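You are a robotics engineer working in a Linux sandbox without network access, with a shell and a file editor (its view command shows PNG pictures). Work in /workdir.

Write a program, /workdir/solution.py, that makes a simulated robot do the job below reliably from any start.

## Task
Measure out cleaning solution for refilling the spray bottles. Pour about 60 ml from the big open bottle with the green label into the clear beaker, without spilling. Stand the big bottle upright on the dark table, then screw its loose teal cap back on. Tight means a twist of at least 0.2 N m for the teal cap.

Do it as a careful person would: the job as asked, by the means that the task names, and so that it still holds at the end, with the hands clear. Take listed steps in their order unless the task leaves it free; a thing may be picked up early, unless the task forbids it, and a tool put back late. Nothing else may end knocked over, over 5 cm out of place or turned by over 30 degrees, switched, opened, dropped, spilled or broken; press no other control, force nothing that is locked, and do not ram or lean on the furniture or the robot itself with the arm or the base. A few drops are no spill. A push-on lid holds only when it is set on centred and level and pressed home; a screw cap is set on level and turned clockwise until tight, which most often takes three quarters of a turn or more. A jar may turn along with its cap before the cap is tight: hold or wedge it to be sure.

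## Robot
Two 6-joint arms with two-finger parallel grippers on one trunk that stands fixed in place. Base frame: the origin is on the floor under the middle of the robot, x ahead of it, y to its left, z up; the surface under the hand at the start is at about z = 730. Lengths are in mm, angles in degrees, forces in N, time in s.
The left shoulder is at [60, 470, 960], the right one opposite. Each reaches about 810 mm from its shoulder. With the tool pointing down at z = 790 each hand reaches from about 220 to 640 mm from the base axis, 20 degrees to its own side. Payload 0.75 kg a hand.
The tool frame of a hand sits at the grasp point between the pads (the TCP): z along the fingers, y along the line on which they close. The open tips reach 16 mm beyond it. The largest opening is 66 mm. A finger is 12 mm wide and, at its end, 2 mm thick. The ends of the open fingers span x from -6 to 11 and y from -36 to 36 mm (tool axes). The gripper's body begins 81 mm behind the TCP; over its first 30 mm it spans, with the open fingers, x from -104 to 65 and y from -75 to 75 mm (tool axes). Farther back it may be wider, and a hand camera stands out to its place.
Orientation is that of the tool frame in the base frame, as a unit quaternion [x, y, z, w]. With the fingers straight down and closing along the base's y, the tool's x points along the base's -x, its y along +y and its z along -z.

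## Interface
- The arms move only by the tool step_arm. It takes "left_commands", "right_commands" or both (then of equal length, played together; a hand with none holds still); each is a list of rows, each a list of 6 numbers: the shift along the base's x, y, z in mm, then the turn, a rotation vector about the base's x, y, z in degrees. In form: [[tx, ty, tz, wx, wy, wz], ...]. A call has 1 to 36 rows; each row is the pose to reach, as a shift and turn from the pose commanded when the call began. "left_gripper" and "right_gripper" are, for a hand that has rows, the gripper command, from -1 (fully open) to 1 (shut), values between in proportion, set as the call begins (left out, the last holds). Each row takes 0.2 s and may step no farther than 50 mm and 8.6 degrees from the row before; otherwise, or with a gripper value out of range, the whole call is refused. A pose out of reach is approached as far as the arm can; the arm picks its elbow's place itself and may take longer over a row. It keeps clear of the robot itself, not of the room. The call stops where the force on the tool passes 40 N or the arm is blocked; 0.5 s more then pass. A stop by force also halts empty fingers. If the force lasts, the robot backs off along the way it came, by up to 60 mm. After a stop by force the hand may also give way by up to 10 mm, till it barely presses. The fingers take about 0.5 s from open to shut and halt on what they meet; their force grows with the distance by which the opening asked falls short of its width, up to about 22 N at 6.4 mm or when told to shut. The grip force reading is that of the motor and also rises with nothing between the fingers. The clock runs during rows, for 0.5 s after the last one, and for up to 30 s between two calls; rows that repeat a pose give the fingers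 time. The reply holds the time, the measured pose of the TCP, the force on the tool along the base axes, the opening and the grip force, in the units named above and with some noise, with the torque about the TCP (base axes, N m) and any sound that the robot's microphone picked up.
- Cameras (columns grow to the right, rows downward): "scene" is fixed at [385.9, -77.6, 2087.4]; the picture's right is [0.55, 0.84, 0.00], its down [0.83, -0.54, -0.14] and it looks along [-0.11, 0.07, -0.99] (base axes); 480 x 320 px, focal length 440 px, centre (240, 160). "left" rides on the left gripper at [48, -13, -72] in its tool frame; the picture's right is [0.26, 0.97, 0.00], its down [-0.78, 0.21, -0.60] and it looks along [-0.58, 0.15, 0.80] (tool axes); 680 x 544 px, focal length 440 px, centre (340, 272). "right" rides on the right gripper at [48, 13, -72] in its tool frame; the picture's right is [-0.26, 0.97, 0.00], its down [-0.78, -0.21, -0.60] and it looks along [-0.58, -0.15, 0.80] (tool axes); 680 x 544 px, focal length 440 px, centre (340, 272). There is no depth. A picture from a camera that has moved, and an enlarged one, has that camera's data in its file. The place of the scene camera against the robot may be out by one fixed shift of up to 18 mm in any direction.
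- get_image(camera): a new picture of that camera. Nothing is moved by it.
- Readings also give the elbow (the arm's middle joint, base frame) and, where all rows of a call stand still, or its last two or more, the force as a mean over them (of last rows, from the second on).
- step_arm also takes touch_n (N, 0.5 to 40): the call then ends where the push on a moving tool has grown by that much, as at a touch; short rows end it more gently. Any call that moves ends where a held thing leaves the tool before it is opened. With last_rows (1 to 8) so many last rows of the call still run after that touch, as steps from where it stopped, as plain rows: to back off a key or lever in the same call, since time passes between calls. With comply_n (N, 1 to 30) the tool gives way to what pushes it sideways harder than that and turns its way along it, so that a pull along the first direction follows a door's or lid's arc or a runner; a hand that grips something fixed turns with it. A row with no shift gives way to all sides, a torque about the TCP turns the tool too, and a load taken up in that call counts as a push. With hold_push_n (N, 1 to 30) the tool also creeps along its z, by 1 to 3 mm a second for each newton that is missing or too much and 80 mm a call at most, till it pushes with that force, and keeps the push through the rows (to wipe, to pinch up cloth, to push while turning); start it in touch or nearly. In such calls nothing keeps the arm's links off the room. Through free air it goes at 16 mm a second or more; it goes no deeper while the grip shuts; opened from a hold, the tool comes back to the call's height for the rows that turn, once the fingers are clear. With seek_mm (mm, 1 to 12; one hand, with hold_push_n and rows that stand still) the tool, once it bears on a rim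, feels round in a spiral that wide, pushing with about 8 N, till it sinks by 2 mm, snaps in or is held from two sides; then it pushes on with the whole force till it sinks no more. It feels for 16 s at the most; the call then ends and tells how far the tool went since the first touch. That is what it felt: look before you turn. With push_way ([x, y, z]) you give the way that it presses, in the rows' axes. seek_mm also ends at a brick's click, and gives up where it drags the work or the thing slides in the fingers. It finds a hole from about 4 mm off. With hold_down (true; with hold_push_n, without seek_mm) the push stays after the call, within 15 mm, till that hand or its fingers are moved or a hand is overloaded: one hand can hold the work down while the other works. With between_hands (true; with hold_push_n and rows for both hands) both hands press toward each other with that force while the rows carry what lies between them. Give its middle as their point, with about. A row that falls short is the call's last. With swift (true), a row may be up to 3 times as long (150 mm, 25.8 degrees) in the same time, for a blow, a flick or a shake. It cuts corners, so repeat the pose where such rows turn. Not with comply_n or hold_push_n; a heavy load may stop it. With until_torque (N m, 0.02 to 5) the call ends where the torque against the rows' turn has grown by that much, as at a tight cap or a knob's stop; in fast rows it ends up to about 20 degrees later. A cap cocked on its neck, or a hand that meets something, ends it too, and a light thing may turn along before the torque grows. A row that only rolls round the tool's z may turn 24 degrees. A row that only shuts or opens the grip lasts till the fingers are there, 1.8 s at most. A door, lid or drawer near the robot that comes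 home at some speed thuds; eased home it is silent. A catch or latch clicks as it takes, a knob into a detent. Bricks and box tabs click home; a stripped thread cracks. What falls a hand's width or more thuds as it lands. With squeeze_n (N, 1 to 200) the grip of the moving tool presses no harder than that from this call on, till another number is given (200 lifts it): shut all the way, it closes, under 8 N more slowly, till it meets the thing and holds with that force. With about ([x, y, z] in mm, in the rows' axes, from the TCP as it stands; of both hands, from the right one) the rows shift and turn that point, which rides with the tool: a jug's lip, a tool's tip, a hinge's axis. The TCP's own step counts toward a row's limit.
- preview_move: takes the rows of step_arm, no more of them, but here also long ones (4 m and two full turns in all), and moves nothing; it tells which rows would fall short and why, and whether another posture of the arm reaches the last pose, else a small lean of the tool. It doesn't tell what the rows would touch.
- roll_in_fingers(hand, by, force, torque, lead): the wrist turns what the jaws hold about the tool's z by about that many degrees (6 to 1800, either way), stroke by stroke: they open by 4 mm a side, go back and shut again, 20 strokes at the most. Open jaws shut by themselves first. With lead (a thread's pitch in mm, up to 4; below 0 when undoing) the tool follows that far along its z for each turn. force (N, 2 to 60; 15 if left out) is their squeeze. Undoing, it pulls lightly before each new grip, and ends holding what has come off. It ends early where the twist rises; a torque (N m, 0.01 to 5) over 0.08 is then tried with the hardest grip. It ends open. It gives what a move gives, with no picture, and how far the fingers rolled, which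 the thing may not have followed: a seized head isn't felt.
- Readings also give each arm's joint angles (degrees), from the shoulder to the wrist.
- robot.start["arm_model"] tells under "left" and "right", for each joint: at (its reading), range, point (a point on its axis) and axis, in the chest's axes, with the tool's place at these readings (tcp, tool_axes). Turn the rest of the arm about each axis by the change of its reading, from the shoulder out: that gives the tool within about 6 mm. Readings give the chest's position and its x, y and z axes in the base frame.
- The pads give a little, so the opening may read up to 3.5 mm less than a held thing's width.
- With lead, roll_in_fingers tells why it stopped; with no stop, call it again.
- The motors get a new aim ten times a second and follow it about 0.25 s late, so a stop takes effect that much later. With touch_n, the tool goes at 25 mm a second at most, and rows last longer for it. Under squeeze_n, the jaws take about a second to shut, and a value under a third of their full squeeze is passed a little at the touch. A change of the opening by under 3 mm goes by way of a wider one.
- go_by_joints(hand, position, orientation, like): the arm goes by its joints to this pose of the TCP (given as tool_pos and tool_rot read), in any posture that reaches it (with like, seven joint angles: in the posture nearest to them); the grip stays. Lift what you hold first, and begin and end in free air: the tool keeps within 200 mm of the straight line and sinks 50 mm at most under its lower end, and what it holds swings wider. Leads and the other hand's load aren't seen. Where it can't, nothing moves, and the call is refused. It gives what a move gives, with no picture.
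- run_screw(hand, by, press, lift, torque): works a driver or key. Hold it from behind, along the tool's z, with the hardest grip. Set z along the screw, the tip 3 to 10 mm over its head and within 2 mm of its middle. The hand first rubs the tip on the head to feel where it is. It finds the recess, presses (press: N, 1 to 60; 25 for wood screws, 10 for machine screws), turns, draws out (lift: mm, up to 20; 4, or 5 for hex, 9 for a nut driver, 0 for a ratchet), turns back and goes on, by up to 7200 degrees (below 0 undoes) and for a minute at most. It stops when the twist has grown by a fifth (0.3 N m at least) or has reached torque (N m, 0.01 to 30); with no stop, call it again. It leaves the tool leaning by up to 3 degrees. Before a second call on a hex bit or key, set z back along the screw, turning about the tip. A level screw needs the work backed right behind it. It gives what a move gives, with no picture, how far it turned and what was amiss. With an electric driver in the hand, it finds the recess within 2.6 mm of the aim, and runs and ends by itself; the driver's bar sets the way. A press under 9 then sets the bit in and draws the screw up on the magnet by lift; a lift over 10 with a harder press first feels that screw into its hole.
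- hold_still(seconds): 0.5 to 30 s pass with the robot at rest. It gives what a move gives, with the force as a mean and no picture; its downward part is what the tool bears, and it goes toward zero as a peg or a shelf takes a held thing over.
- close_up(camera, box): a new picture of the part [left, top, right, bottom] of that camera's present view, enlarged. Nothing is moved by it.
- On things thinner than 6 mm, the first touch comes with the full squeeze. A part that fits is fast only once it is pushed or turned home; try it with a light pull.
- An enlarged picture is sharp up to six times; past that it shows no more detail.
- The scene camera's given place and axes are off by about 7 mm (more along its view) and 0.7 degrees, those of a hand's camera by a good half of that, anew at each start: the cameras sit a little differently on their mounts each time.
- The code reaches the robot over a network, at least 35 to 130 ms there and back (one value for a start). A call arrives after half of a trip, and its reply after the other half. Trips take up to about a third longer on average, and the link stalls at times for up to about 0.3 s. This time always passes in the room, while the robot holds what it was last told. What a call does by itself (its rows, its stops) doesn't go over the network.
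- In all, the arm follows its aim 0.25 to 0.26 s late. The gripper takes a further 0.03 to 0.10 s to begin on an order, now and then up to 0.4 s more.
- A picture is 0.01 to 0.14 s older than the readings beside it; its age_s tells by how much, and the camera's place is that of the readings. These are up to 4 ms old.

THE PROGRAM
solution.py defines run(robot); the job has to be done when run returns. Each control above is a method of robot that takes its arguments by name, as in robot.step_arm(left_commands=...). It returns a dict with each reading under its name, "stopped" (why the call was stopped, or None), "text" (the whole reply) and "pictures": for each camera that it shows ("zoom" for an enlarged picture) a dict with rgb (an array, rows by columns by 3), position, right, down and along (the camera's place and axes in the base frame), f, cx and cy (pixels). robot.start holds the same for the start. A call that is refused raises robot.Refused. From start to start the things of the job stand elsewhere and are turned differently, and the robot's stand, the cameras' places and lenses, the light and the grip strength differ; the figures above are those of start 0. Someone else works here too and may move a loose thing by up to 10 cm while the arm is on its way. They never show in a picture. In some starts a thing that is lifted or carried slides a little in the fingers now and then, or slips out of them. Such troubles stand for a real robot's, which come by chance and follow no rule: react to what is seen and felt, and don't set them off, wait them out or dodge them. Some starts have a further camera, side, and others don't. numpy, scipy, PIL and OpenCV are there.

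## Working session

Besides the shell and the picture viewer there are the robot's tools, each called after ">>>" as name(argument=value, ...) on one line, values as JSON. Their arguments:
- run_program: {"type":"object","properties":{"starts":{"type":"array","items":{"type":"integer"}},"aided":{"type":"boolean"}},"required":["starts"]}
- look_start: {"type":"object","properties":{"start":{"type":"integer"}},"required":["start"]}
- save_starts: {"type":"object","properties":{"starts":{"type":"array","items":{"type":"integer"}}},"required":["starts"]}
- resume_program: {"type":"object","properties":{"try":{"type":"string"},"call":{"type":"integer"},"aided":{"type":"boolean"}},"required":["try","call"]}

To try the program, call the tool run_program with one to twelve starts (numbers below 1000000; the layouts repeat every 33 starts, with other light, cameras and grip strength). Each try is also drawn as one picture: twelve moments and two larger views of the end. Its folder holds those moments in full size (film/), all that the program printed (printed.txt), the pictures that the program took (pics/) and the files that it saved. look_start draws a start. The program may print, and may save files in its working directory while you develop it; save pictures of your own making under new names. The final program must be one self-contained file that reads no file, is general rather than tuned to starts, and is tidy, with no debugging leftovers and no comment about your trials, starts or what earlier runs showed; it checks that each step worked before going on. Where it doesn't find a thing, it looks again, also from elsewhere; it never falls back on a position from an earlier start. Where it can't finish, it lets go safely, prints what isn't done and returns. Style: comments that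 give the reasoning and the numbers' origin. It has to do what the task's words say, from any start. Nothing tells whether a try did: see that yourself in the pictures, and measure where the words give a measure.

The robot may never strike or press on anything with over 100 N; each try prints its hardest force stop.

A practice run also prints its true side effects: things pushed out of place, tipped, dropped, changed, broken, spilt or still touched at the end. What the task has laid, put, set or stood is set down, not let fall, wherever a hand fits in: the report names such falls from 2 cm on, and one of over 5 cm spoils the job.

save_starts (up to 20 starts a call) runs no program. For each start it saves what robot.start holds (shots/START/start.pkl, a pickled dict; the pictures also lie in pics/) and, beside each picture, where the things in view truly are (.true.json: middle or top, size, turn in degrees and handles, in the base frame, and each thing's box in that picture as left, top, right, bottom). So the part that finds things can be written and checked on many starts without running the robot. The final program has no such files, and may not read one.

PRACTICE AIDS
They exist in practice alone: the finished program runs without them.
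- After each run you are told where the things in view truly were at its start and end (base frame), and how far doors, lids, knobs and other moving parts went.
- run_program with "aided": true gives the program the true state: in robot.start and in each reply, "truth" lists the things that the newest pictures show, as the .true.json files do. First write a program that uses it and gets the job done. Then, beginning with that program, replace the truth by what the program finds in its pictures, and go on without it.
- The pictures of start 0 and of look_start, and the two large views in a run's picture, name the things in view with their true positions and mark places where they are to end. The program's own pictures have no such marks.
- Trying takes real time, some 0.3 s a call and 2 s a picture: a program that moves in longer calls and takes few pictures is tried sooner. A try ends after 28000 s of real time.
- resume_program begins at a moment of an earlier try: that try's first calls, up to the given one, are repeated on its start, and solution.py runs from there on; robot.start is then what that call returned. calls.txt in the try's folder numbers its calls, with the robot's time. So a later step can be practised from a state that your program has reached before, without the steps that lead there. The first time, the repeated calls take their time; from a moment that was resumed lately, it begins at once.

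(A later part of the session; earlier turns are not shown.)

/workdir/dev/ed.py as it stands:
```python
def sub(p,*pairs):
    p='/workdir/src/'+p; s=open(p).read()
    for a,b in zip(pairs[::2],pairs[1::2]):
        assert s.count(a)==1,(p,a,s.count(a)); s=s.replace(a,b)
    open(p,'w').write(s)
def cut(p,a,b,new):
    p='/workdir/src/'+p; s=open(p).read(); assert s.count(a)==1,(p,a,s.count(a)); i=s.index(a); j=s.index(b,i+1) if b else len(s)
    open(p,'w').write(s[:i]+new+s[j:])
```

```bash
cd /workdir
for s in 100 101 99; do ls runs/023_start$s | tr '\n' ' '; du -sh runs/023_start$s; done; sed -n '110,135p' runs/023_start100/calls.txt | cut -c1-200; tail -3 runs/023_start100/calls.txt | cut -c1-200; grep -n step_arm runs/023_start100/calls.txt | tail -4 | cut -c1-160;  grep -n step_arm runs/023_start101/calls.txt | tail -4 | cut -c1-160; tail -3 runs/023_start101/calls.txt | cut -c1-200; grep -v "^seen\|^locate" runs/023_start99/notes.txt | head -20
```

```text
calls.txt film film.png pics printed.txt solution.py 456M	runs/023_start100
calls.txt film film.png pics printed.txt solution.py 763M	runs/023_start101
calls.txt film film.png keep.pkl log.pkl notes.txt pics printed.txt solution.py 236M	runs/023_start99
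110 128.6 s close_up
111 130.1 s step_arm
112 130.2 s close_up
113 130.3 s close_up
114 131.7 s step_arm
115 133.1 s step_arm
116 133.1 s close_up
117 133.4 s close_up
118 134.3 s step_arm
119 134.3 s close_up
120 135.1 s step_arm
121 135.2 s close_up
122 136.0 s step_arm
123 136.0 s close_up
124 136.8 s step_arm
125 136.9 s close_up
126 137.7 s step_arm
127 137.7 s close_up
128 138.5 s step_arm
129 138.6 s close_up
130 139.4 s step_arm
131 139.5 s close_up
132 140.3 s step_arm
133 140.3 s close_up
134 141.1 s step_arm
135 141.2 s close_up
1292 315.7 s close_up
1293 320.9 s close_up
1294 324.6 s close_up
140:140 143.7 s step_arm
171:171 148.0 s step_arm
177:177 153.2 s step_arm
180:180 154.8 s step_arm
137:137 151.6 s step_arm
208:208 162.8 s step_arm
214:214 168.2 s step_arm
217:217 169.9 s step_arm
1929 565.8 s close_up
1930 589.7 s close_up
1931 619.8 s close_up
places [ 376.94 -235.56  730.  ] [ 270.44 -202.    730.  ] [399.44 155.56 730.  ] tab 87.29
move bottle Pinch right [330. -45. 730.]
down [-0.12 -0.59  0.76]
close bottle 20.0
put [1.53 0.39 0.41]
pour right -1 20.7 spot [330. -45. 730.]
over [0.04 0.17 0.3 ]
down [-1.55  0.49 -0.49]
close bottle 56.9
mouth 141 [ 7.11  0.56 -7.1 ] 0.51
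aim [ 0.23 10.27  6.75]
mouth 144 [-0.23 -0.08 -0.13] 0.49
aim [0.4  1.04 3.23]
pour 148 183.4 69.72 0.0 0.0 0
pour 150 184.6 71.12 0.0 0.0 0
pour 152 185.5 72.21 0.0 0.0 0.0
pour 154 186.4 73.49 0.0 0.0 0.0
pour 156 187.2 74.82 0.0 0.0 0.0
pour 158 188.1 75.86 0.0 0.0 0.0
pour 160 189.0 77.28 0.0 0.0 0.0
```

```bash
cd /workdir && wc -l src/*.py && ls runs | tail -20 && df -h /workdir | tail -1
```

```text
  119 src/10_geometry.py
   48 src/15_things.py
  309 src/20_arm.py
  209 src/30_calibration.py
   39 src/40_survey.py
  126 src/50_finding.py
   55 src/55_outline.py
  128 src/60_table.py
  214 src/70_grasps.py
  181 src/80_pour.py
   98 src/85_cap.py
  208 src/90_job.py
 1734 total
012_start46
012_start48
012_start52
012_start54
012_start59
012_start60
013_start22
014_start22
015_start22
016_start22
017_start22
018_start22
019_start22
020_start22
021_start22
022_start22
023_start100
023_start101
023_start108
023_start99
/dev/vda        252G  5.8G   76G   8% /
```

```bash
cd /workdir && cat src/10_geometry.py src/15_things.py src/20_arm.py
```

```text
from copy import copy
from functools import cached_property

import cv2
import numpy as np
from scipy.optimize import least_squares
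from scipy.spatial.distance import cdist
from scipy.spatial.transform import Rotation

TABLE_Z = 730.0            # given in the task
UP = np.array([0.0, 0.0, 1.0])
HANDS = ("left", "right")


class Failure(Exception):
    """A step could not be done."""


# ---------------------------------------------------------------- geometry

def turn(vector):
    """Rotation matrix of a rotation vector in degrees."""
    return cv2.Rodrigues(np.radians(np.asarray(vector, float)))[0]


def turn_vector(matrix):
    return np.degrees(Rotation.from_matrix(matrix).as_rotvec())


def unit(vector):
    vector = np.asarray(vector, float)
    return vector / (np.linalg.norm(vector, axis=-1, keepdims=True) + 1e-12)


def heading(yaw):
    """Level unit vector, yaw degrees to the left of straight ahead."""
    return np.array([np.cos(np.radians(yaw)), np.sin(np.radians(yaw)), 0.0])


def bearing(vector):
    return float(np.degrees(np.arctan2(vector[1], vector[0])))


def tool_axes(yaw, pitch):
    """Fingers towards yaw and pitch degrees below level, closing along a level line, the
    camera on the lower (or, pointing down, the rear) side."""
    z = heading(yaw) * np.cos(np.radians(pitch)) - UP * np.sin(np.radians(pitch))
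    y = heading(yaw + 90)
    return np.column_stack([np.cross(y, z), y, z])


def above(place, height):
    """The point that high over the table at a place."""
    return np.array([place[0], place[1], TABLE_Z + height])


class View:
    """A picture with its pinhole camera; the rows of axes are right, down and along."""

    def __init__(self, picture, position=None, axes=None):
        self.picture = picture
        self.rgb = picture["rgb"]
        self.f = picture["f"]
        # The given centre counts from the picture's corner, arrays from a pixel's middle.
        self.centre = np.array([picture["cx"], picture["cy"]]) - 0.5
        if position is None:
            position = picture["position"]
            u, _, v = np.linalg.svd([picture["right"], picture["down"], picture["along"]])
            axes = u @ v
        self.position, self.axes = np.array(position, float), axes
        self.hidden = np.zeros(self.rgb.shape[:2], bool)       # by the camera's own fingers

    def project(self, points):
        local = (np.asarray(points, float) - self.position) @ self.axes.T
        return self.centre + self.f * local[..., :2] / np.maximum(local[..., 2:], 1e-3)

    def rays(self, pixels):
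        flat = (np.asarray(pixels, float) - self.centre) / self.f
        return np.concatenate([flat, np.ones_like(flat[..., :1])], -1) @ self.axes

    def on_plane(self, pixels, z):
        rays = self.rays(pixels)
        return self.position + rays * (z - self.position[2]) / rays[..., 2:]

    def inside(self, pixels, margin=0):
        size = np.array(self.rgb.shape[1::-1])
        return ((pixels >= margin) & (pixels <= size - 1 - margin)).all(-1)

    @cached_property
    def steep(self):
        """Where the view looks down by over 25 degrees; flatter rays show the table too foreshortened."""
        rays = self.rays(np.mgrid[:self.rgb.shape[0], :self.rgb.shape[1]][::-1].transpose(1, 2, 0))
        return unit(rays)[..., 2] < -np.sin(np.radians(25))

    def shows(self, pixels, margin=0):
        return self.inside(pixels, margin) & (sample(self.hidden.view(np.uint8), pixels) == 0)

    def box(self, point, radius):
        """The box for a close-up of a ball round the point, within the picture and at most six times."""
        size = np.array(self.rgb.shape[1::-1])
        half = self.f * radius / max((point - self.position) @ self.axes[2], 1.0)
        half = size * np.clip(half / size[1], 1 / 12, 1 / 2)
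        middle = np.clip(self.project(point), half, size - half)
        return np.concatenate([middle - half, middle + half])


def sample(image, pixels):
    """The image's values at fractional pixels, in the shape of the pixels' array."""
    flat = np.asarray(pixels, np.float32).reshape(-1, 2)
    count = len(flat)
    grid = np.resize(flat, (count // 1024 + 1, 1024, 2))     # remap wants sides under 32767
    values = cv2.remap(image, grid, None, cv2.INTER_LINEAR, borderMode=cv2.BORDER_REPLICATE)
    return values.reshape(-1, *image.shape[2:])[:count].reshape(pixels.shape[:-1] + image.shape[2:])


def blur(image, sigma):
    return cv2.GaussianBlur(image, (0, 0), sigma)


# ---------------------------------------------------------------- the things of the job

PLATE_X, PLATE_TOP = 185.0, 860.0          # the front edge of the plate that carries the arms (measured)


class Shape:
    """A round thing, as convex parts whose outlines show. A part lists (radius, height) from the
    thing's foot up, as measured in close-ups; a single pair is a ring."""

    def __init__(self, name, *parts):
        self.name, self.parts = name, [np.array(part, float) for part in parts]
        self.radius, self.height = np.vstack(self.parts).max(0)

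    def mesh(self, count=12):
        """Points on the surface, in rings at most 25 mm apart."""
        profile = np.vstack(self.parts)
        profile = profile[profile[:, 1].argsort()]
        heights = np.linspace(0, self.height, int(self.height / 25) + 2)
        return rings(zip(np.interp(heights, profile[:, 1], profile[:, 0]), heights), count)

    def outline(self, view, foot, axes):
        """Points in space, evenly spread along each part's outline in this view, and their normals there."""
        points, normals, spacing = [], [], self.radius / 13
        for part in self.parts:
            mesh = foot + rings(part, 90) @ axes.T
            hull = cv2.convexHull(view.project(mesh).astype(np.float32), returnPoints=False).ravel()
            corners = mesh[np.append(hull, hull[0])]
            lengths = np.append(0, np.linalg.norm(np.diff(corners, axis=0), axis=1).cumsum())
            here, next_ = (np.column_stack([np.interp(np.arange(0, lengths[-1] - 0.2, spacing) + ahead, lengths, row)
                                            for row in corners.T]) for ahead in (0, 0.2))
            points.append(here)
            normals.append(unit(view.project(next_) - view.project(here)) @ [[0, -1], [1, 0]])
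        return np.vstack(points), np.vstack(normals)


def rings(profile, count):
    angles = np.linspace(0, 2 * np.pi, count, endpoint=False)
    return np.vstack([np.column_stack([r * np.cos(angles), r * np.sin(angles), 0 * angles + z]) for r, z in profile])


NECK = Shape("bottle's neck", [(11.9, 142.4), (11.2, 152.2), (10.7, 155.5)])
BOTTLE = Shape("bottle", [(30, 0), (32, 3), (32, 116), (31, 122), (29, 127), (25, 132), (20, 136), (15, 138)],
               *NECK.parts)
HEAD = Shape("bottle's head", [(32, 112)] + list(BOTTLE.parts[0][2:]), *NECK.parts, NECK.parts[0][-1:])
BEAKER = Shape("beaker", [(33.5, 1), (35, 95)], [(33.5, 1)], [(35, 95)])
CAP = Shape("cap", [(12.8, 0), (13, 13.4), (10.1, 24), (9.3, 25.2)])


# ---------------------------------------------------------------- the arms

JOINTS = [0, 1, 3, 4, 5, 6]      # the third of the seven readings is no joint on this arm
# The wrist is singular when straight, so rows can't lead from one of these postures to the other.
OVERHAND = np.array([45.0, 20, 0, 70, 0, 90, 0])       # wrist bent down
SIDEWAYS = np.array([45.0, 30, 0, 120, 0, -45, 0])     # wrist bent up
# Command minus reading (degrees) of a joint that has just moved up or down: friction and sag,
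# measured on this type of arm. They are only first values, each move corrects them.
LAG_UP = np.array([0.16, -0.2, 0, 0.0, 0.1, 0.1, 0.1])
LAG_DOWN = np.array([-0.13, -2.4, 0, -0.75, -0.1, -0.2, -0.1])
ROW_MM, ROW_DEG, MAX_ROWS = 48.0, 8.3, 36              # just under step_arm's limits
STRETCHED = 12.0                                       # the elbow's reading when the arm is straight
WRIST_BEHIND, LINK_RADIUS = 200.0, 45.0                # from the arm model, and measured in pictures


def block(*spans):
    """Points that fill a box, at most 25 mm apart."""
    return np.stack(np.meshgrid(*[np.linspace(a, b, int(abs(b - a) / 25) + 2) for a, b in spans]), -1).reshape(-1, 3)


# The open hand in the tool frame, from the given spans and pictures of it: the fingers' ends, their
# roots, their rail, the stalk on one side of that and the camera on the other.
FINGER_ENDS = np.vstack([block((-6, 11), (33 * side, 38 * side), (-8, 16)) for side in (-1, 1)])
HAND = np.vstack([FINGER_ENDS] + [block((-33, 25), (38 * side, 60 * side), (-65, -42)) for side in (-1, 1)]
                 + [block((-40, 35), (-75, 75), (-111, -81)), block((-104, -60), (-28, 28), (-111, -81)),
                    block((25, 75), (-35, 35), (-105, -58))])


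class Arm:
    """One arm: its kinematics, the errors of its readings, and moves that make up for friction.
    Poses are (position, axes) and are true ones, unless said otherwise."""

    def __init__(self, body, hand):
        self.body, self.hand = body, hand
        start = body.robot.start
        model = start["arm_model"][hand]
        chest, chest_axes = np.array(start["chest position"]), np.array(start["chest axes"])
        self.model_at = np.array(model["at"])
        self.limits = np.array(model["range"])
        self.points = chest + np.array(model["point"]) @ chest_axes
        self.joint_axes = unit(np.array(model["axis"]) @ chest_axes)
        self.model_tcp = chest + np.array(model["tcp"]) @ chest_axes
        self.model_axes = Rotation.from_matrix((np.array(model["tool_axes"]) @ chest_axes).T).as_matrix()
        self.shoulder = self.points[1]
        self.offsets = np.zeros(7)                     # true angle minus reading
        self.base_shift = np.zeros(3)                  # true place of the arm minus the model's
        position, axes = self.read_pose()
        camera = View(start["pictures"][hand])
        self.camera_place = (camera.position - position) @ axes      # in the tool frame
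        self.camera_axes = self.given_camera_axes = camera.axes @ axes
        self.lag_up, self.lag_down = LAG_UP.copy(), LAG_DOWN.copy()
        self.command = self.angles()
        self.roll_sign = np.sign(self.joint_axes[6] @ self.model_axes[:, 2])
        self.grasp = None                              # while the fingers are shut on something

    def forward(self, angles):
        """Pose and Jacobian (per degree) of the arm model at these angles."""
        axes, shift = np.eye(3), np.zeros(3)
        spins, pivots = np.zeros((7, 3)), np.zeros((7, 3))
        for j in JOINTS:
            spins[j], pivots[j] = axes @ self.joint_axes[j], axes @ self.points[j] + shift
            axes = axes @ turn(self.joint_axes[j] * (angles[j] - self.model_at[j]))
            shift = pivots[j] - axes @ self.points[j]
        position = axes @ self.model_tcp + shift
        jacobian = np.vstack([np.radians(np.cross(spins, position - pivots)).T, spins.T])
        return position, axes @ self.model_axes, jacobian

    def inverse(self, position, axes, like):
        """Angles at which the arm model has this pose, by damped Newton steps, or None."""
        angles = np.array(like, float)
        weights = np.array([1, 1, 1, 3, 3, 3.0])       # a degree counts as 3 mm
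        for _ in range(40):
            now, now_axes, jacobian = self.forward(angles)
            error = np.concatenate([position - now, turn_vector(axes @ now_axes.T)]) * weights
            if np.linalg.norm(error) < 0.02:
                return angles
            jacobian = jacobian * weights[:, None]
            step = jacobian.T @ np.linalg.solve(jacobian @ jacobian.T + 0.01 * np.eye(6), error)
            angles += step * min(1.0, 20 / np.abs(step).max())
        return None

    def solve(self, position, axes, like):
        """Readings at which the tool truly has this pose, in the posture of like, or None."""
        angles = self.inverse(position - self.base_shift, axes, like + self.offsets)
        if angles is None:
            return None
        angles = angles - self.offsets
        angles[6] = (angles[6] + 180) % 360 - 180
        within = (self.limits[:, 0] <= angles) & (angles <= self.limits[:, 1])
        return angles if within[JOINTS].all() and angles[3] > STRETCHED and angles[5] * like[5] > 0 else None

    def ease(self, angles):
        """How far the arm is from trouble, on the scale of millimetres of room: from its limits, from
        the wrist's singular point, and from an elbow under 55, where the joints' friction is read as
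        up to 40 N and stops the arm in free air."""
        spare = np.minimum(angles - self.limits[:, 0], self.limits[:, 1] - angles)[JOINTS].min()
        return min(4 * spare, 2 * (abs(angles[5]) - 8), angles[3] - 47)

    def solid(self, angles):
        """The arm as balls: their middles and radii."""
        position, axes = self.pose(angles)
        elbow = self.points[3]
        for j in (1, 0):
            spin = turn(self.joint_axes[j] * (angles[j] - self.model_at[j]))
            elbow = self.points[j] + spin @ (elbow - self.points[j])
        wrist = position - WRIST_BEHIND * axes[:, 2]
        links = np.vstack([np.linspace(position - 140 * axes[:, 2], wrist, 3),
                           np.linspace(wrist, elbow, 10), np.linspace(elbow, self.shoulder, 8)])
        return np.vstack([position + HAND @ axes.T, links]), np.repeat([0, LINK_RADIUS], [len(HAND), len(links)])

    @property
    def other(self):
        return next(arm for arm in self.body.arms.values() if arm is not self)

    def read(self, name):
        return self.body.readings[self.hand + "_" + name]

    def read_pose(self):
        return np.array(self.read("tool_pos")), Rotation.from_quat(self.read("tool_rot")).as_matrix()

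    def angles(self, picture=None):
        """The joints' readings, refined by the tool's pose, which is read more finely; a picture of
        this hand states its camera's axes more finely still."""
        coarse = np.array(self.read("joint angles"))
        position, axes, jacobian = self.forward(coarse)
        read_position, read_axes = self.read_pose()
        rounding = [2.0] * 3 + [4.0] * 3               # variances, as multiples of the joints'
        if picture is not None:
            read_axes, rounding = View(picture).axes.T @ self.given_camera_axes, [2.0] * 3 + [0.1] * 3
        error = np.concatenate([read_position - position, turn_vector(read_axes @ axes.T)])
        return coarse + jacobian.T @ np.linalg.solve(jacobian @ jacobian.T + np.diag(rounding), error)

    def pose(self, angles=None):
        position, axes, _ = self.forward((self.angles() if angles is None else angles) + self.offsets)
        return position + self.base_shift, axes

    def view(self, picture, angles=None):
        """A picture of this hand's camera, with the camera's true place."""
        position, axes = self.pose(self.angles(picture) if angles is None else angles)
        return View(picture, position + axes @ self.camera_place, self.camera_axes @ axes.T)

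    def look(self, point=None, radius=None):
        """A new view; given a point, a close-up of the ball of this radius round it."""
        if point is None:
            picture = self.call("get_image", camera=self.hand)["pictures"][self.hand]
        else:
            whole = self.view(self.body.robot.start["pictures"][self.hand], self.angles())
            picture = self.body.close_up(self.hand, whole.box(point, radius))
        view = self.view(picture)
        view.hidden = finger_mask(self, picture, self.read("width"))
        return view

    def call(self, control, **arguments):
        return self.body.call(control, **arguments)

    def send(self, commands, hold=1, grip=None, **options):
        """Play commanded joint angles as rows, in as many calls as it takes."""
        commands = list(commands) + [commands[-1]] * hold
        poses = [self.forward(angles)[:2] for angles in [self.command] + commands]
        rows = []
        for (before, before_axes), (after, after_axes), first, last in zip(
                poses, poses[1:], [self.command] + commands, commands):
            parts = int(max(np.linalg.norm(after - before) / ROW_MM, np.abs(last - first).max() / ROW_DEG,
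                            np.linalg.norm(turn_vector(after_axes @ before_axes.T)) / ROW_DEG)) + 1
            rows += [first + (last - first) * (k + 1) / parts for k in range(parts)]
        if grip is not None:
            options[self.hand + "_gripper"] = grip
        while rows:
            origin, origin_axes, _ = self.forward(self.command)
            poses = [self.forward(angles)[:2] for angles in rows[:MAX_ROWS]]
            options[self.hand + "_commands"] = [
                np.concatenate([position - origin, turn_vector(axes @ origin_axes.T)]).tolist()
                for position, axes in poses]
            reply = self.call("step_arm", **options)
            self.command, rows = rows[:MAX_ROWS][-1], rows[MAX_ROWS:]
            if reply["stopped"] or "out of reach" in reply["text"]:
                self.command = self.angles()           # a stop sets it to the measured pose
                raise Failure("the %s arm was stopped: %s" % (self.hand, reply["stopped"] or reply["text"]))
        return reply

    @property
    def sag(self):
        """The lead at which a joint's spring just bears its load."""
        return (self.lag_up + self.lag_down) / 2

    def jump(self, position, axes, posture):
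        """Go to a pose by the joints, through free air."""
        angles = self.solve(position, axes, posture)
        if angles is None:
            raise Failure("the %s arm can't reach %s" % (self.hand, np.round(position)))
        self.command = np.clip(angles + self.sag, *self.limits.T)
        position, axes, _ = self.forward(self.command)
        reply = self.call("go_by_joints", hand=self.hand, position=position.tolist(),
                          orientation=Rotation.from_matrix(axes).as_quat().tolist(), like=self.command.tolist())
        if reply["stopped"]:
            self.command = self.angles()
            raise Failure("the %s arm was stopped: %s" % (self.hand, reply["stopped"]))

    def follow(self, poses, free=True):
        """Go through the poses, one a row. Each joint's command leads by its lag for the way in which
        it is to move. In free air, a joint that ends short or beyond shows how that lag has changed."""
        angles = begin = self.angles()
        lead, way, commands = self.sag, np.zeros(7), []
        for position, axes in poses:
            target = self.solve(position, axes, angles)
            if target is None or np.abs(target - angles).max() > 90:
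                raise Failure("the %s arm can't reach %s" % (self.hand, np.round(position)))
            moves = (np.abs(target - angles) > 0.02) & (np.abs(target - begin) > 0.08)
            way = np.where(moves, np.sign(target - angles), way)
            lead = np.where(moves, np.where(way > 0, self.lag_up, self.lag_down), lead)
            commands.append(target + lead)
            angles = target
        self.send(commands)
        if free:
            # Moves under a degree end at random, as the joints stick and slip by some tenths.
            error = 0.7 * np.clip(angles - self.angles(), -1.5, 1.5) * (np.abs(angles - begin) > 1)
            self.lag_up += error * np.where(way > 0, 1, 0.5)       # half is put down to the sag
            self.lag_down = np.minimum(self.lag_down + error * np.where(way < 0, 1, 0.5), self.lag_up)

    def move(self, position, axes=None, step=20.0):
        """Go in a straight line, step mm a row."""
        begin, begin_axes = self.pose()
        self.follow(line((begin, begin_axes), (position, begin_axes if axes is None else axes), step, 6))

    def shift(self, by, step=20.0):
        self.move(self.pose()[0] + by, step=step)

    def centre(self, position):
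        """Bring the tool's axis within a millimetre of a position, if the joints let it. Their
        smallest slip is about 0.3 degrees, which is that little only at the wrist's short lever."""
        for _ in range(4):
            now, axes, jacobian = self.forward(self.angles() + self.offsets)
            error = (position - self.base_shift - now) @ axes[:, :2]
            if np.linalg.norm(error) < 1:
                break
            levers = axes[:, :2].T @ jacobian[:3, 4:6]
            change = np.clip(np.linalg.solve(levers, error), -1.5, 1.5)
            needed = np.abs(change) * np.linalg.norm(levers, axis=0) > 0.6
            command = self.angles() + self.sag
            command[4:6] += needed * (change + 0.15 * np.sign(change))
            self.send([command])

    def press(self, place, lowest, firmness):
        """Go down over a place till the tool stays firmness mm over its aim (each is worth 1 to 2 N).
        False if it gets to the lowest height first."""
        aim, axes = self.pose()
        for _ in range(40):
            now = self.pose()[0]
            if now[2] - aim[2] > firmness or now[2] < lowest:
                break
            aim = np.append(aim[:2] + 0.5 * (place[:2] - now[:2]), aim[2] - 3)
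            self.follow([(aim, axes)], free=False)
        return now[2] - aim[2] > firmness

    def roll(self, degrees, step=8.0, hold=0):
        """Turn about the tool's z with the last joint alone."""
        change = np.zeros(7)
        change[6] = degrees * self.roll_sign
        count = int(abs(degrees) / step) + 1
        self.send([self.command + change * (k + 1) / count for k in range(count)], hold=hold)

    def rolled(self):
        """The last joint's reading, counted about the tool's z."""
        return self.angles()[6] * self.roll_sign

    def relax(self):
        """Take the strain off the joints: under strain they creep, and spring when the grip opens."""
        self.send([self.angles() + self.sag])

    def set_grip(self, command):
        self.send([self.command], hold=3, grip=command)
        return self.read("width")


def line(first, last, step, step_deg):
    """Poses along a straight line, without the first."""
    shift, spin = last[0] - first[0], turn_vector(last[1] @ first[1].T)
    count = int(max(np.linalg.norm(shift) / step, np.linalg.norm(spin) / step_deg)) + 1
    return [(first[0] + shift * k / count, turn(spin * k / count) @ first[1]) for k in range(1, count + 1)]


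class Body:
    """The robot with its latest readings, its arms and its scene camera."""

    def __init__(self, robot):
        self.robot = robot
        self.readings = dict(robot.start)
        self.arms = {hand: Arm(self, hand) for hand in HANDS}
        self.scene = View(robot.start["pictures"]["scene"])

    def call(self, control, **arguments):
        try:
            reply = getattr(self.robot, control)(**arguments)
        except self.robot.Refused as refusal:
            raise Failure("%s was refused: %s" % (control, refusal))
        self.readings.update(reply)
        return reply

    def scene_view(self, picture):
        return View(picture, self.scene.position, self.scene.axes)

    def look(self, point, radius):
        """The scene camera's close-up of the ball of this radius round a point."""
        return self.scene_view(self.close_up("scene", self.scene.box(point, radius)))

    def close_up(self, camera, box):
        return self.call("close_up", camera=camera, box=[int(round(side)) for side in box])["pictures"]["zoom"]
```

```bash
cd /workdir && cat src/80_pour.py
```

```text
# ---------------------------------------------------------------- pouring

WANTED_ML = 60.0


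class Gauge:
    """The free hand's camera on the beaker. Seen from a little above, the far wall is green up to the liquid's level."""

    RADIUS, FLOOR = 32.9, 0.5      # the beaker's inside, by its marks: 25 ml are 7.35 mm apart
    ML_PER_MM = np.pi * RADIUS ** 2 / 1000
    HEIGHTS = np.arange(0, 50, 0.2)

    def __init__(self, table, arm, known_ml):
        self.table, self.arm = table, arm
        self.foot = table.places[BEAKER]
        self.foot = table.locate(BEAKER, [self.look(75)], self.foot, (14, 14, 10))
        self.refit()
        # What shows behind the wall, and its marks, are taken off; what was poured before is not.
        self.empty = self.profile(self.look())
        wet = self.HEIGHTS < (known_ml / self.ML_PER_MM + 5 if known_ml else 0)
        self.empty[wet] = np.median(self.empty[~wet])

    def look(self, radius=60):
        return self.arm.look(self.foot + 45 * UP, radius)

    def refit(self):
        self.foot = self.table.locate(BEAKER, [self.look()], self.foot, (3, 3, 3))

    def profile(self, view):
        away = bearing(self.foot - view.position)
        wall = self.foot + self.RADIUS * np.array([heading(away + off) for off in range(-50, 51, 4)])
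        pixels = view.project(wall + self.HEIGHTS[:, None, None] * UP)
        return np.median(sample(greenness(log_colours(view)), pixels), 1)      # the stream covers few of them

    def read(self):
        """The millilitres in the beaker. The level is where the green falls to half."""
        green = self.profile(self.look()) - self.empty
        level = self.HEIGHTS[np.cumsum(green - max(np.percentile(green, 95), 0.15) / 2).argmax()]
        return max(level - self.FLOOR, 0) * self.ML_PER_MM


class Pour:
    """The bottle is held beside the beaker and rolled about the fingers' axis, which takes one joint only."""

    # At the usual 84 degrees of tilt, the mouth's middle is this high and this far short of the
    # beaker's: the bottle's shoulder then clears the rim by 14 mm, and the stream, which lands up to
    # 25 mm beyond the lip, has the same room as a dribble.
    TILT, HEIGHT, SHORT = 84.0, 139.0, 12.0
    DRY_TILT, LAST_TILT = 62.0, 97.0       # the stream begins near 80 degrees; by 97 most would be out
    LATE_S = 0.7               # from a picture to the stream's end: its age, the arm's delay and the fall

    def __init__(self, grasp, sense):
        self.grasp, self.arm, self.sense = grasp, grasp.arm, sense
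        self.mouth = (BOTTLE.height * UP - grasp.pose(np.zeros(3))[0]) @ grasp.axes      # in the tool frame
        self.volume = 0.0

    def axes(self, tilt):
        return self.grasp.axes @ turn([0, 0, self.sense * tilt])

    def pose(self, beaker, tilt=0.0):
        axes = self.axes(self.TILT)
        way = heading(bearing(axes @ self.grasp.axes[2]))
        return beaker + self.HEIGHT * UP - self.SHORT * way - axes @ self.mouth, self.axes(tilt)

    def solid(self, table):
        """The arm and the bottle as balls, upright and tilted."""
        points, radii = [], []
        for tilt in (0, 45, 90):
            position, axes = self.pose(table.places[BEAKER], tilt)
            arm_points, arm_radii = self.arm.solid(self.arm.solve(position, axes, SIDEWAYS))
            points += [arm_points, position + self.grasp.load() @ axes.T]
            radii += [arm_radii, np.zeros(len(points[-1]))]
        return np.vstack(points), np.concatenate(radii)

    def plan_watch(self, table):
        """A hover and a pose from which the other hand's camera sees the beaker from the side. It looks
        35 degrees higher than the fingers point, and should see the liquid from under 30 degrees."""
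        arm, beaker, options = self.arm.other, table.places[BEAKER], []
        for off in range(-60, 61, 15):
            yaw = bearing(beaker - arm.shoulder) + off
            for back, height in ((290, 150), (230, 130), (350, 175), (420, 200), (290, 190)):
                position, axes = above(beaker, height) - back * heading(yaw), tool_axes(yaw, 50)
                options.append((abs(off) / 5 + abs(back - 290) / 15 + abs(height - 150) / 10,
                                [(above(position, 260), axes), (position, axes)]))
        pourer = self.solid(table)

        def rooms(poses):
            sight = np.linspace(poses[1][0] + poses[1][1] @ arm.camera_place, above(beaker, 15), 20)[:-2]
            yield table.clearance(sight, 0, [BOTTLE, BEAKER])
            yield (cdist(sight, pourer[0]) - pourer[1]).min()
            yield from table.rooms(arm, poses, OVERHAND, [BOTTLE], other=pourer)

        return choose(options, rooms)

    @classmethod
    def plan(cls, table, arm, start):
        """Tilting towards the other arm is best: that looks into the beaker with the bottle behind it."""
        beaker = table.places[BEAKER]

        def rooms(pour):
            tilting = [pour.pose(beaker, 95), pour.pose(beaker)]
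            yield from table.rooms(arm, tilting, SIDEWAYS, [BOTTLE, BEAKER], pour.grasp.load())
            yield pour.grasp.way(table, start, pour.pose(beaker))[1] + 10      # it ends 20 mm from the beaker
            yield pour.plan_watch(table)[1]

        return choose([(cost + 8 * (sense * arm.shoulder[1] < 0), cls(grasp, sense))
                       for cost, grasp in SideGrasp.options(arm, beaker) for sense in (1, -1)], rooms)

    def tilt(self):
        return self.sense * roll_of(self.arm)

    def tilt_to(self, tilt, step):
        self.arm.roll(self.sense * (tilt - self.tilt()), step)

    def aim(self, table, gauge):
        """See where the mouth truly is, from above and from the side, and bring it to its place."""
        for _ in range(4):
            position, axes = self.arm.pose()
            mouth, frame = position + axes @ self.mouth, axes @ self.grasp.axes.T
            beaker = table.places[BEAKER]
            side = gauge.arm.look(mouth + gauge.foot - beaker, 65)
            side.position += beaker - gauge.foot               # so that both cameras agree on the beaker
            foot = mouth - BOTTLE.height * frame[:, 2]
            found, support = fit_outline([table.body.look(mouth, 65), side], HEAD, foot, (20, 20, 20), frame)
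            note("mouth", len(table.body.robot.log) - 1, (found - foot) @ axes, support)
            if support < SURE - 0.1:
                raise Failure("the bottle's mouth isn't to be seen")
            self.mouth = self.mouth + (found - foot) @ axes
            axes = axes @ turn([0, 0, self.sense * (self.TILT - self.tilt())])
            error = self.pose(beaker)[0] + self.axes(self.TILT) @ self.mouth - (position + axes @ self.mouth)
            note("aim", error)
            if np.linalg.norm(error) < 4:
                return
            self.arm.shift(error, step=6)
        if np.linalg.norm(error) > 8:
            raise Failure("the bottle's mouth doesn't get over the beaker")

    def stream(self, gauge):
        """Tilt on by small steps while the flow is weak, till what is under way makes up the rest."""
        readings, stepped = [], -np.inf
        while self.tilt() < self.LAST_TILT:
            self.grasp.check_hold()
            self.volume, now = gauge.read(), self.arm.body.readings["time_s"]
            # Waves make a reading 3 ml off; a line through those of the last seconds is steadier.
            readings = [old for k, old in enumerate(readings) if old[0] > now - 2.5 or k > len(readings) - 3]
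            readings.append((now, self.volume))
            times, volumes = np.array(readings).T
            flow, volume = np.polyfit(times - now, volumes, 1) if len(times) > 2 else (0, self.volume)
            note("pour", len(self.arm.body.robot.log) - 1, now, self.tilt(), self.volume, volume, flow)
            if volume + self.LATE_S * flow > WANTED_ML:
                return
            # A degree more lets out about 12 ml. The first 10 ml hardly show.
            if self.volume < 6:
                self.arm.roll(self.sense * 1.2)
            elif flow < 3 and now > stepped + 2:
                self.arm.roll(self.sense * 0.6)
                stepped = now

    def run(self, gauge):
        """Pour, measure at rest, and top up if it is short."""
        tilt = self.DRY_TILT + 8
        for _ in range(4):
            self.tilt_to(tilt, 2.5)
            gauge.refit()
            self.stream(gauge)
            tilt = self.tilt() - 1
            self.arm.roll(-self.sense * 16)
            self.arm.call("hold_still", seconds=2)
            gauge.refit()
            self.volume = np.median([gauge.read() for _ in range(3)])
            note("rest", self.volume)
            if self.volume > WANTED_ML - 5 or tilt + 1 >= self.LAST_TILT:
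                return


def roll_of(arm):
    """How far a hand that points sideways is rolled from level, about its z."""
    x, y, _ = arm.pose()[1][2]
    return np.degrees(np.arctan2(y, -x))
```

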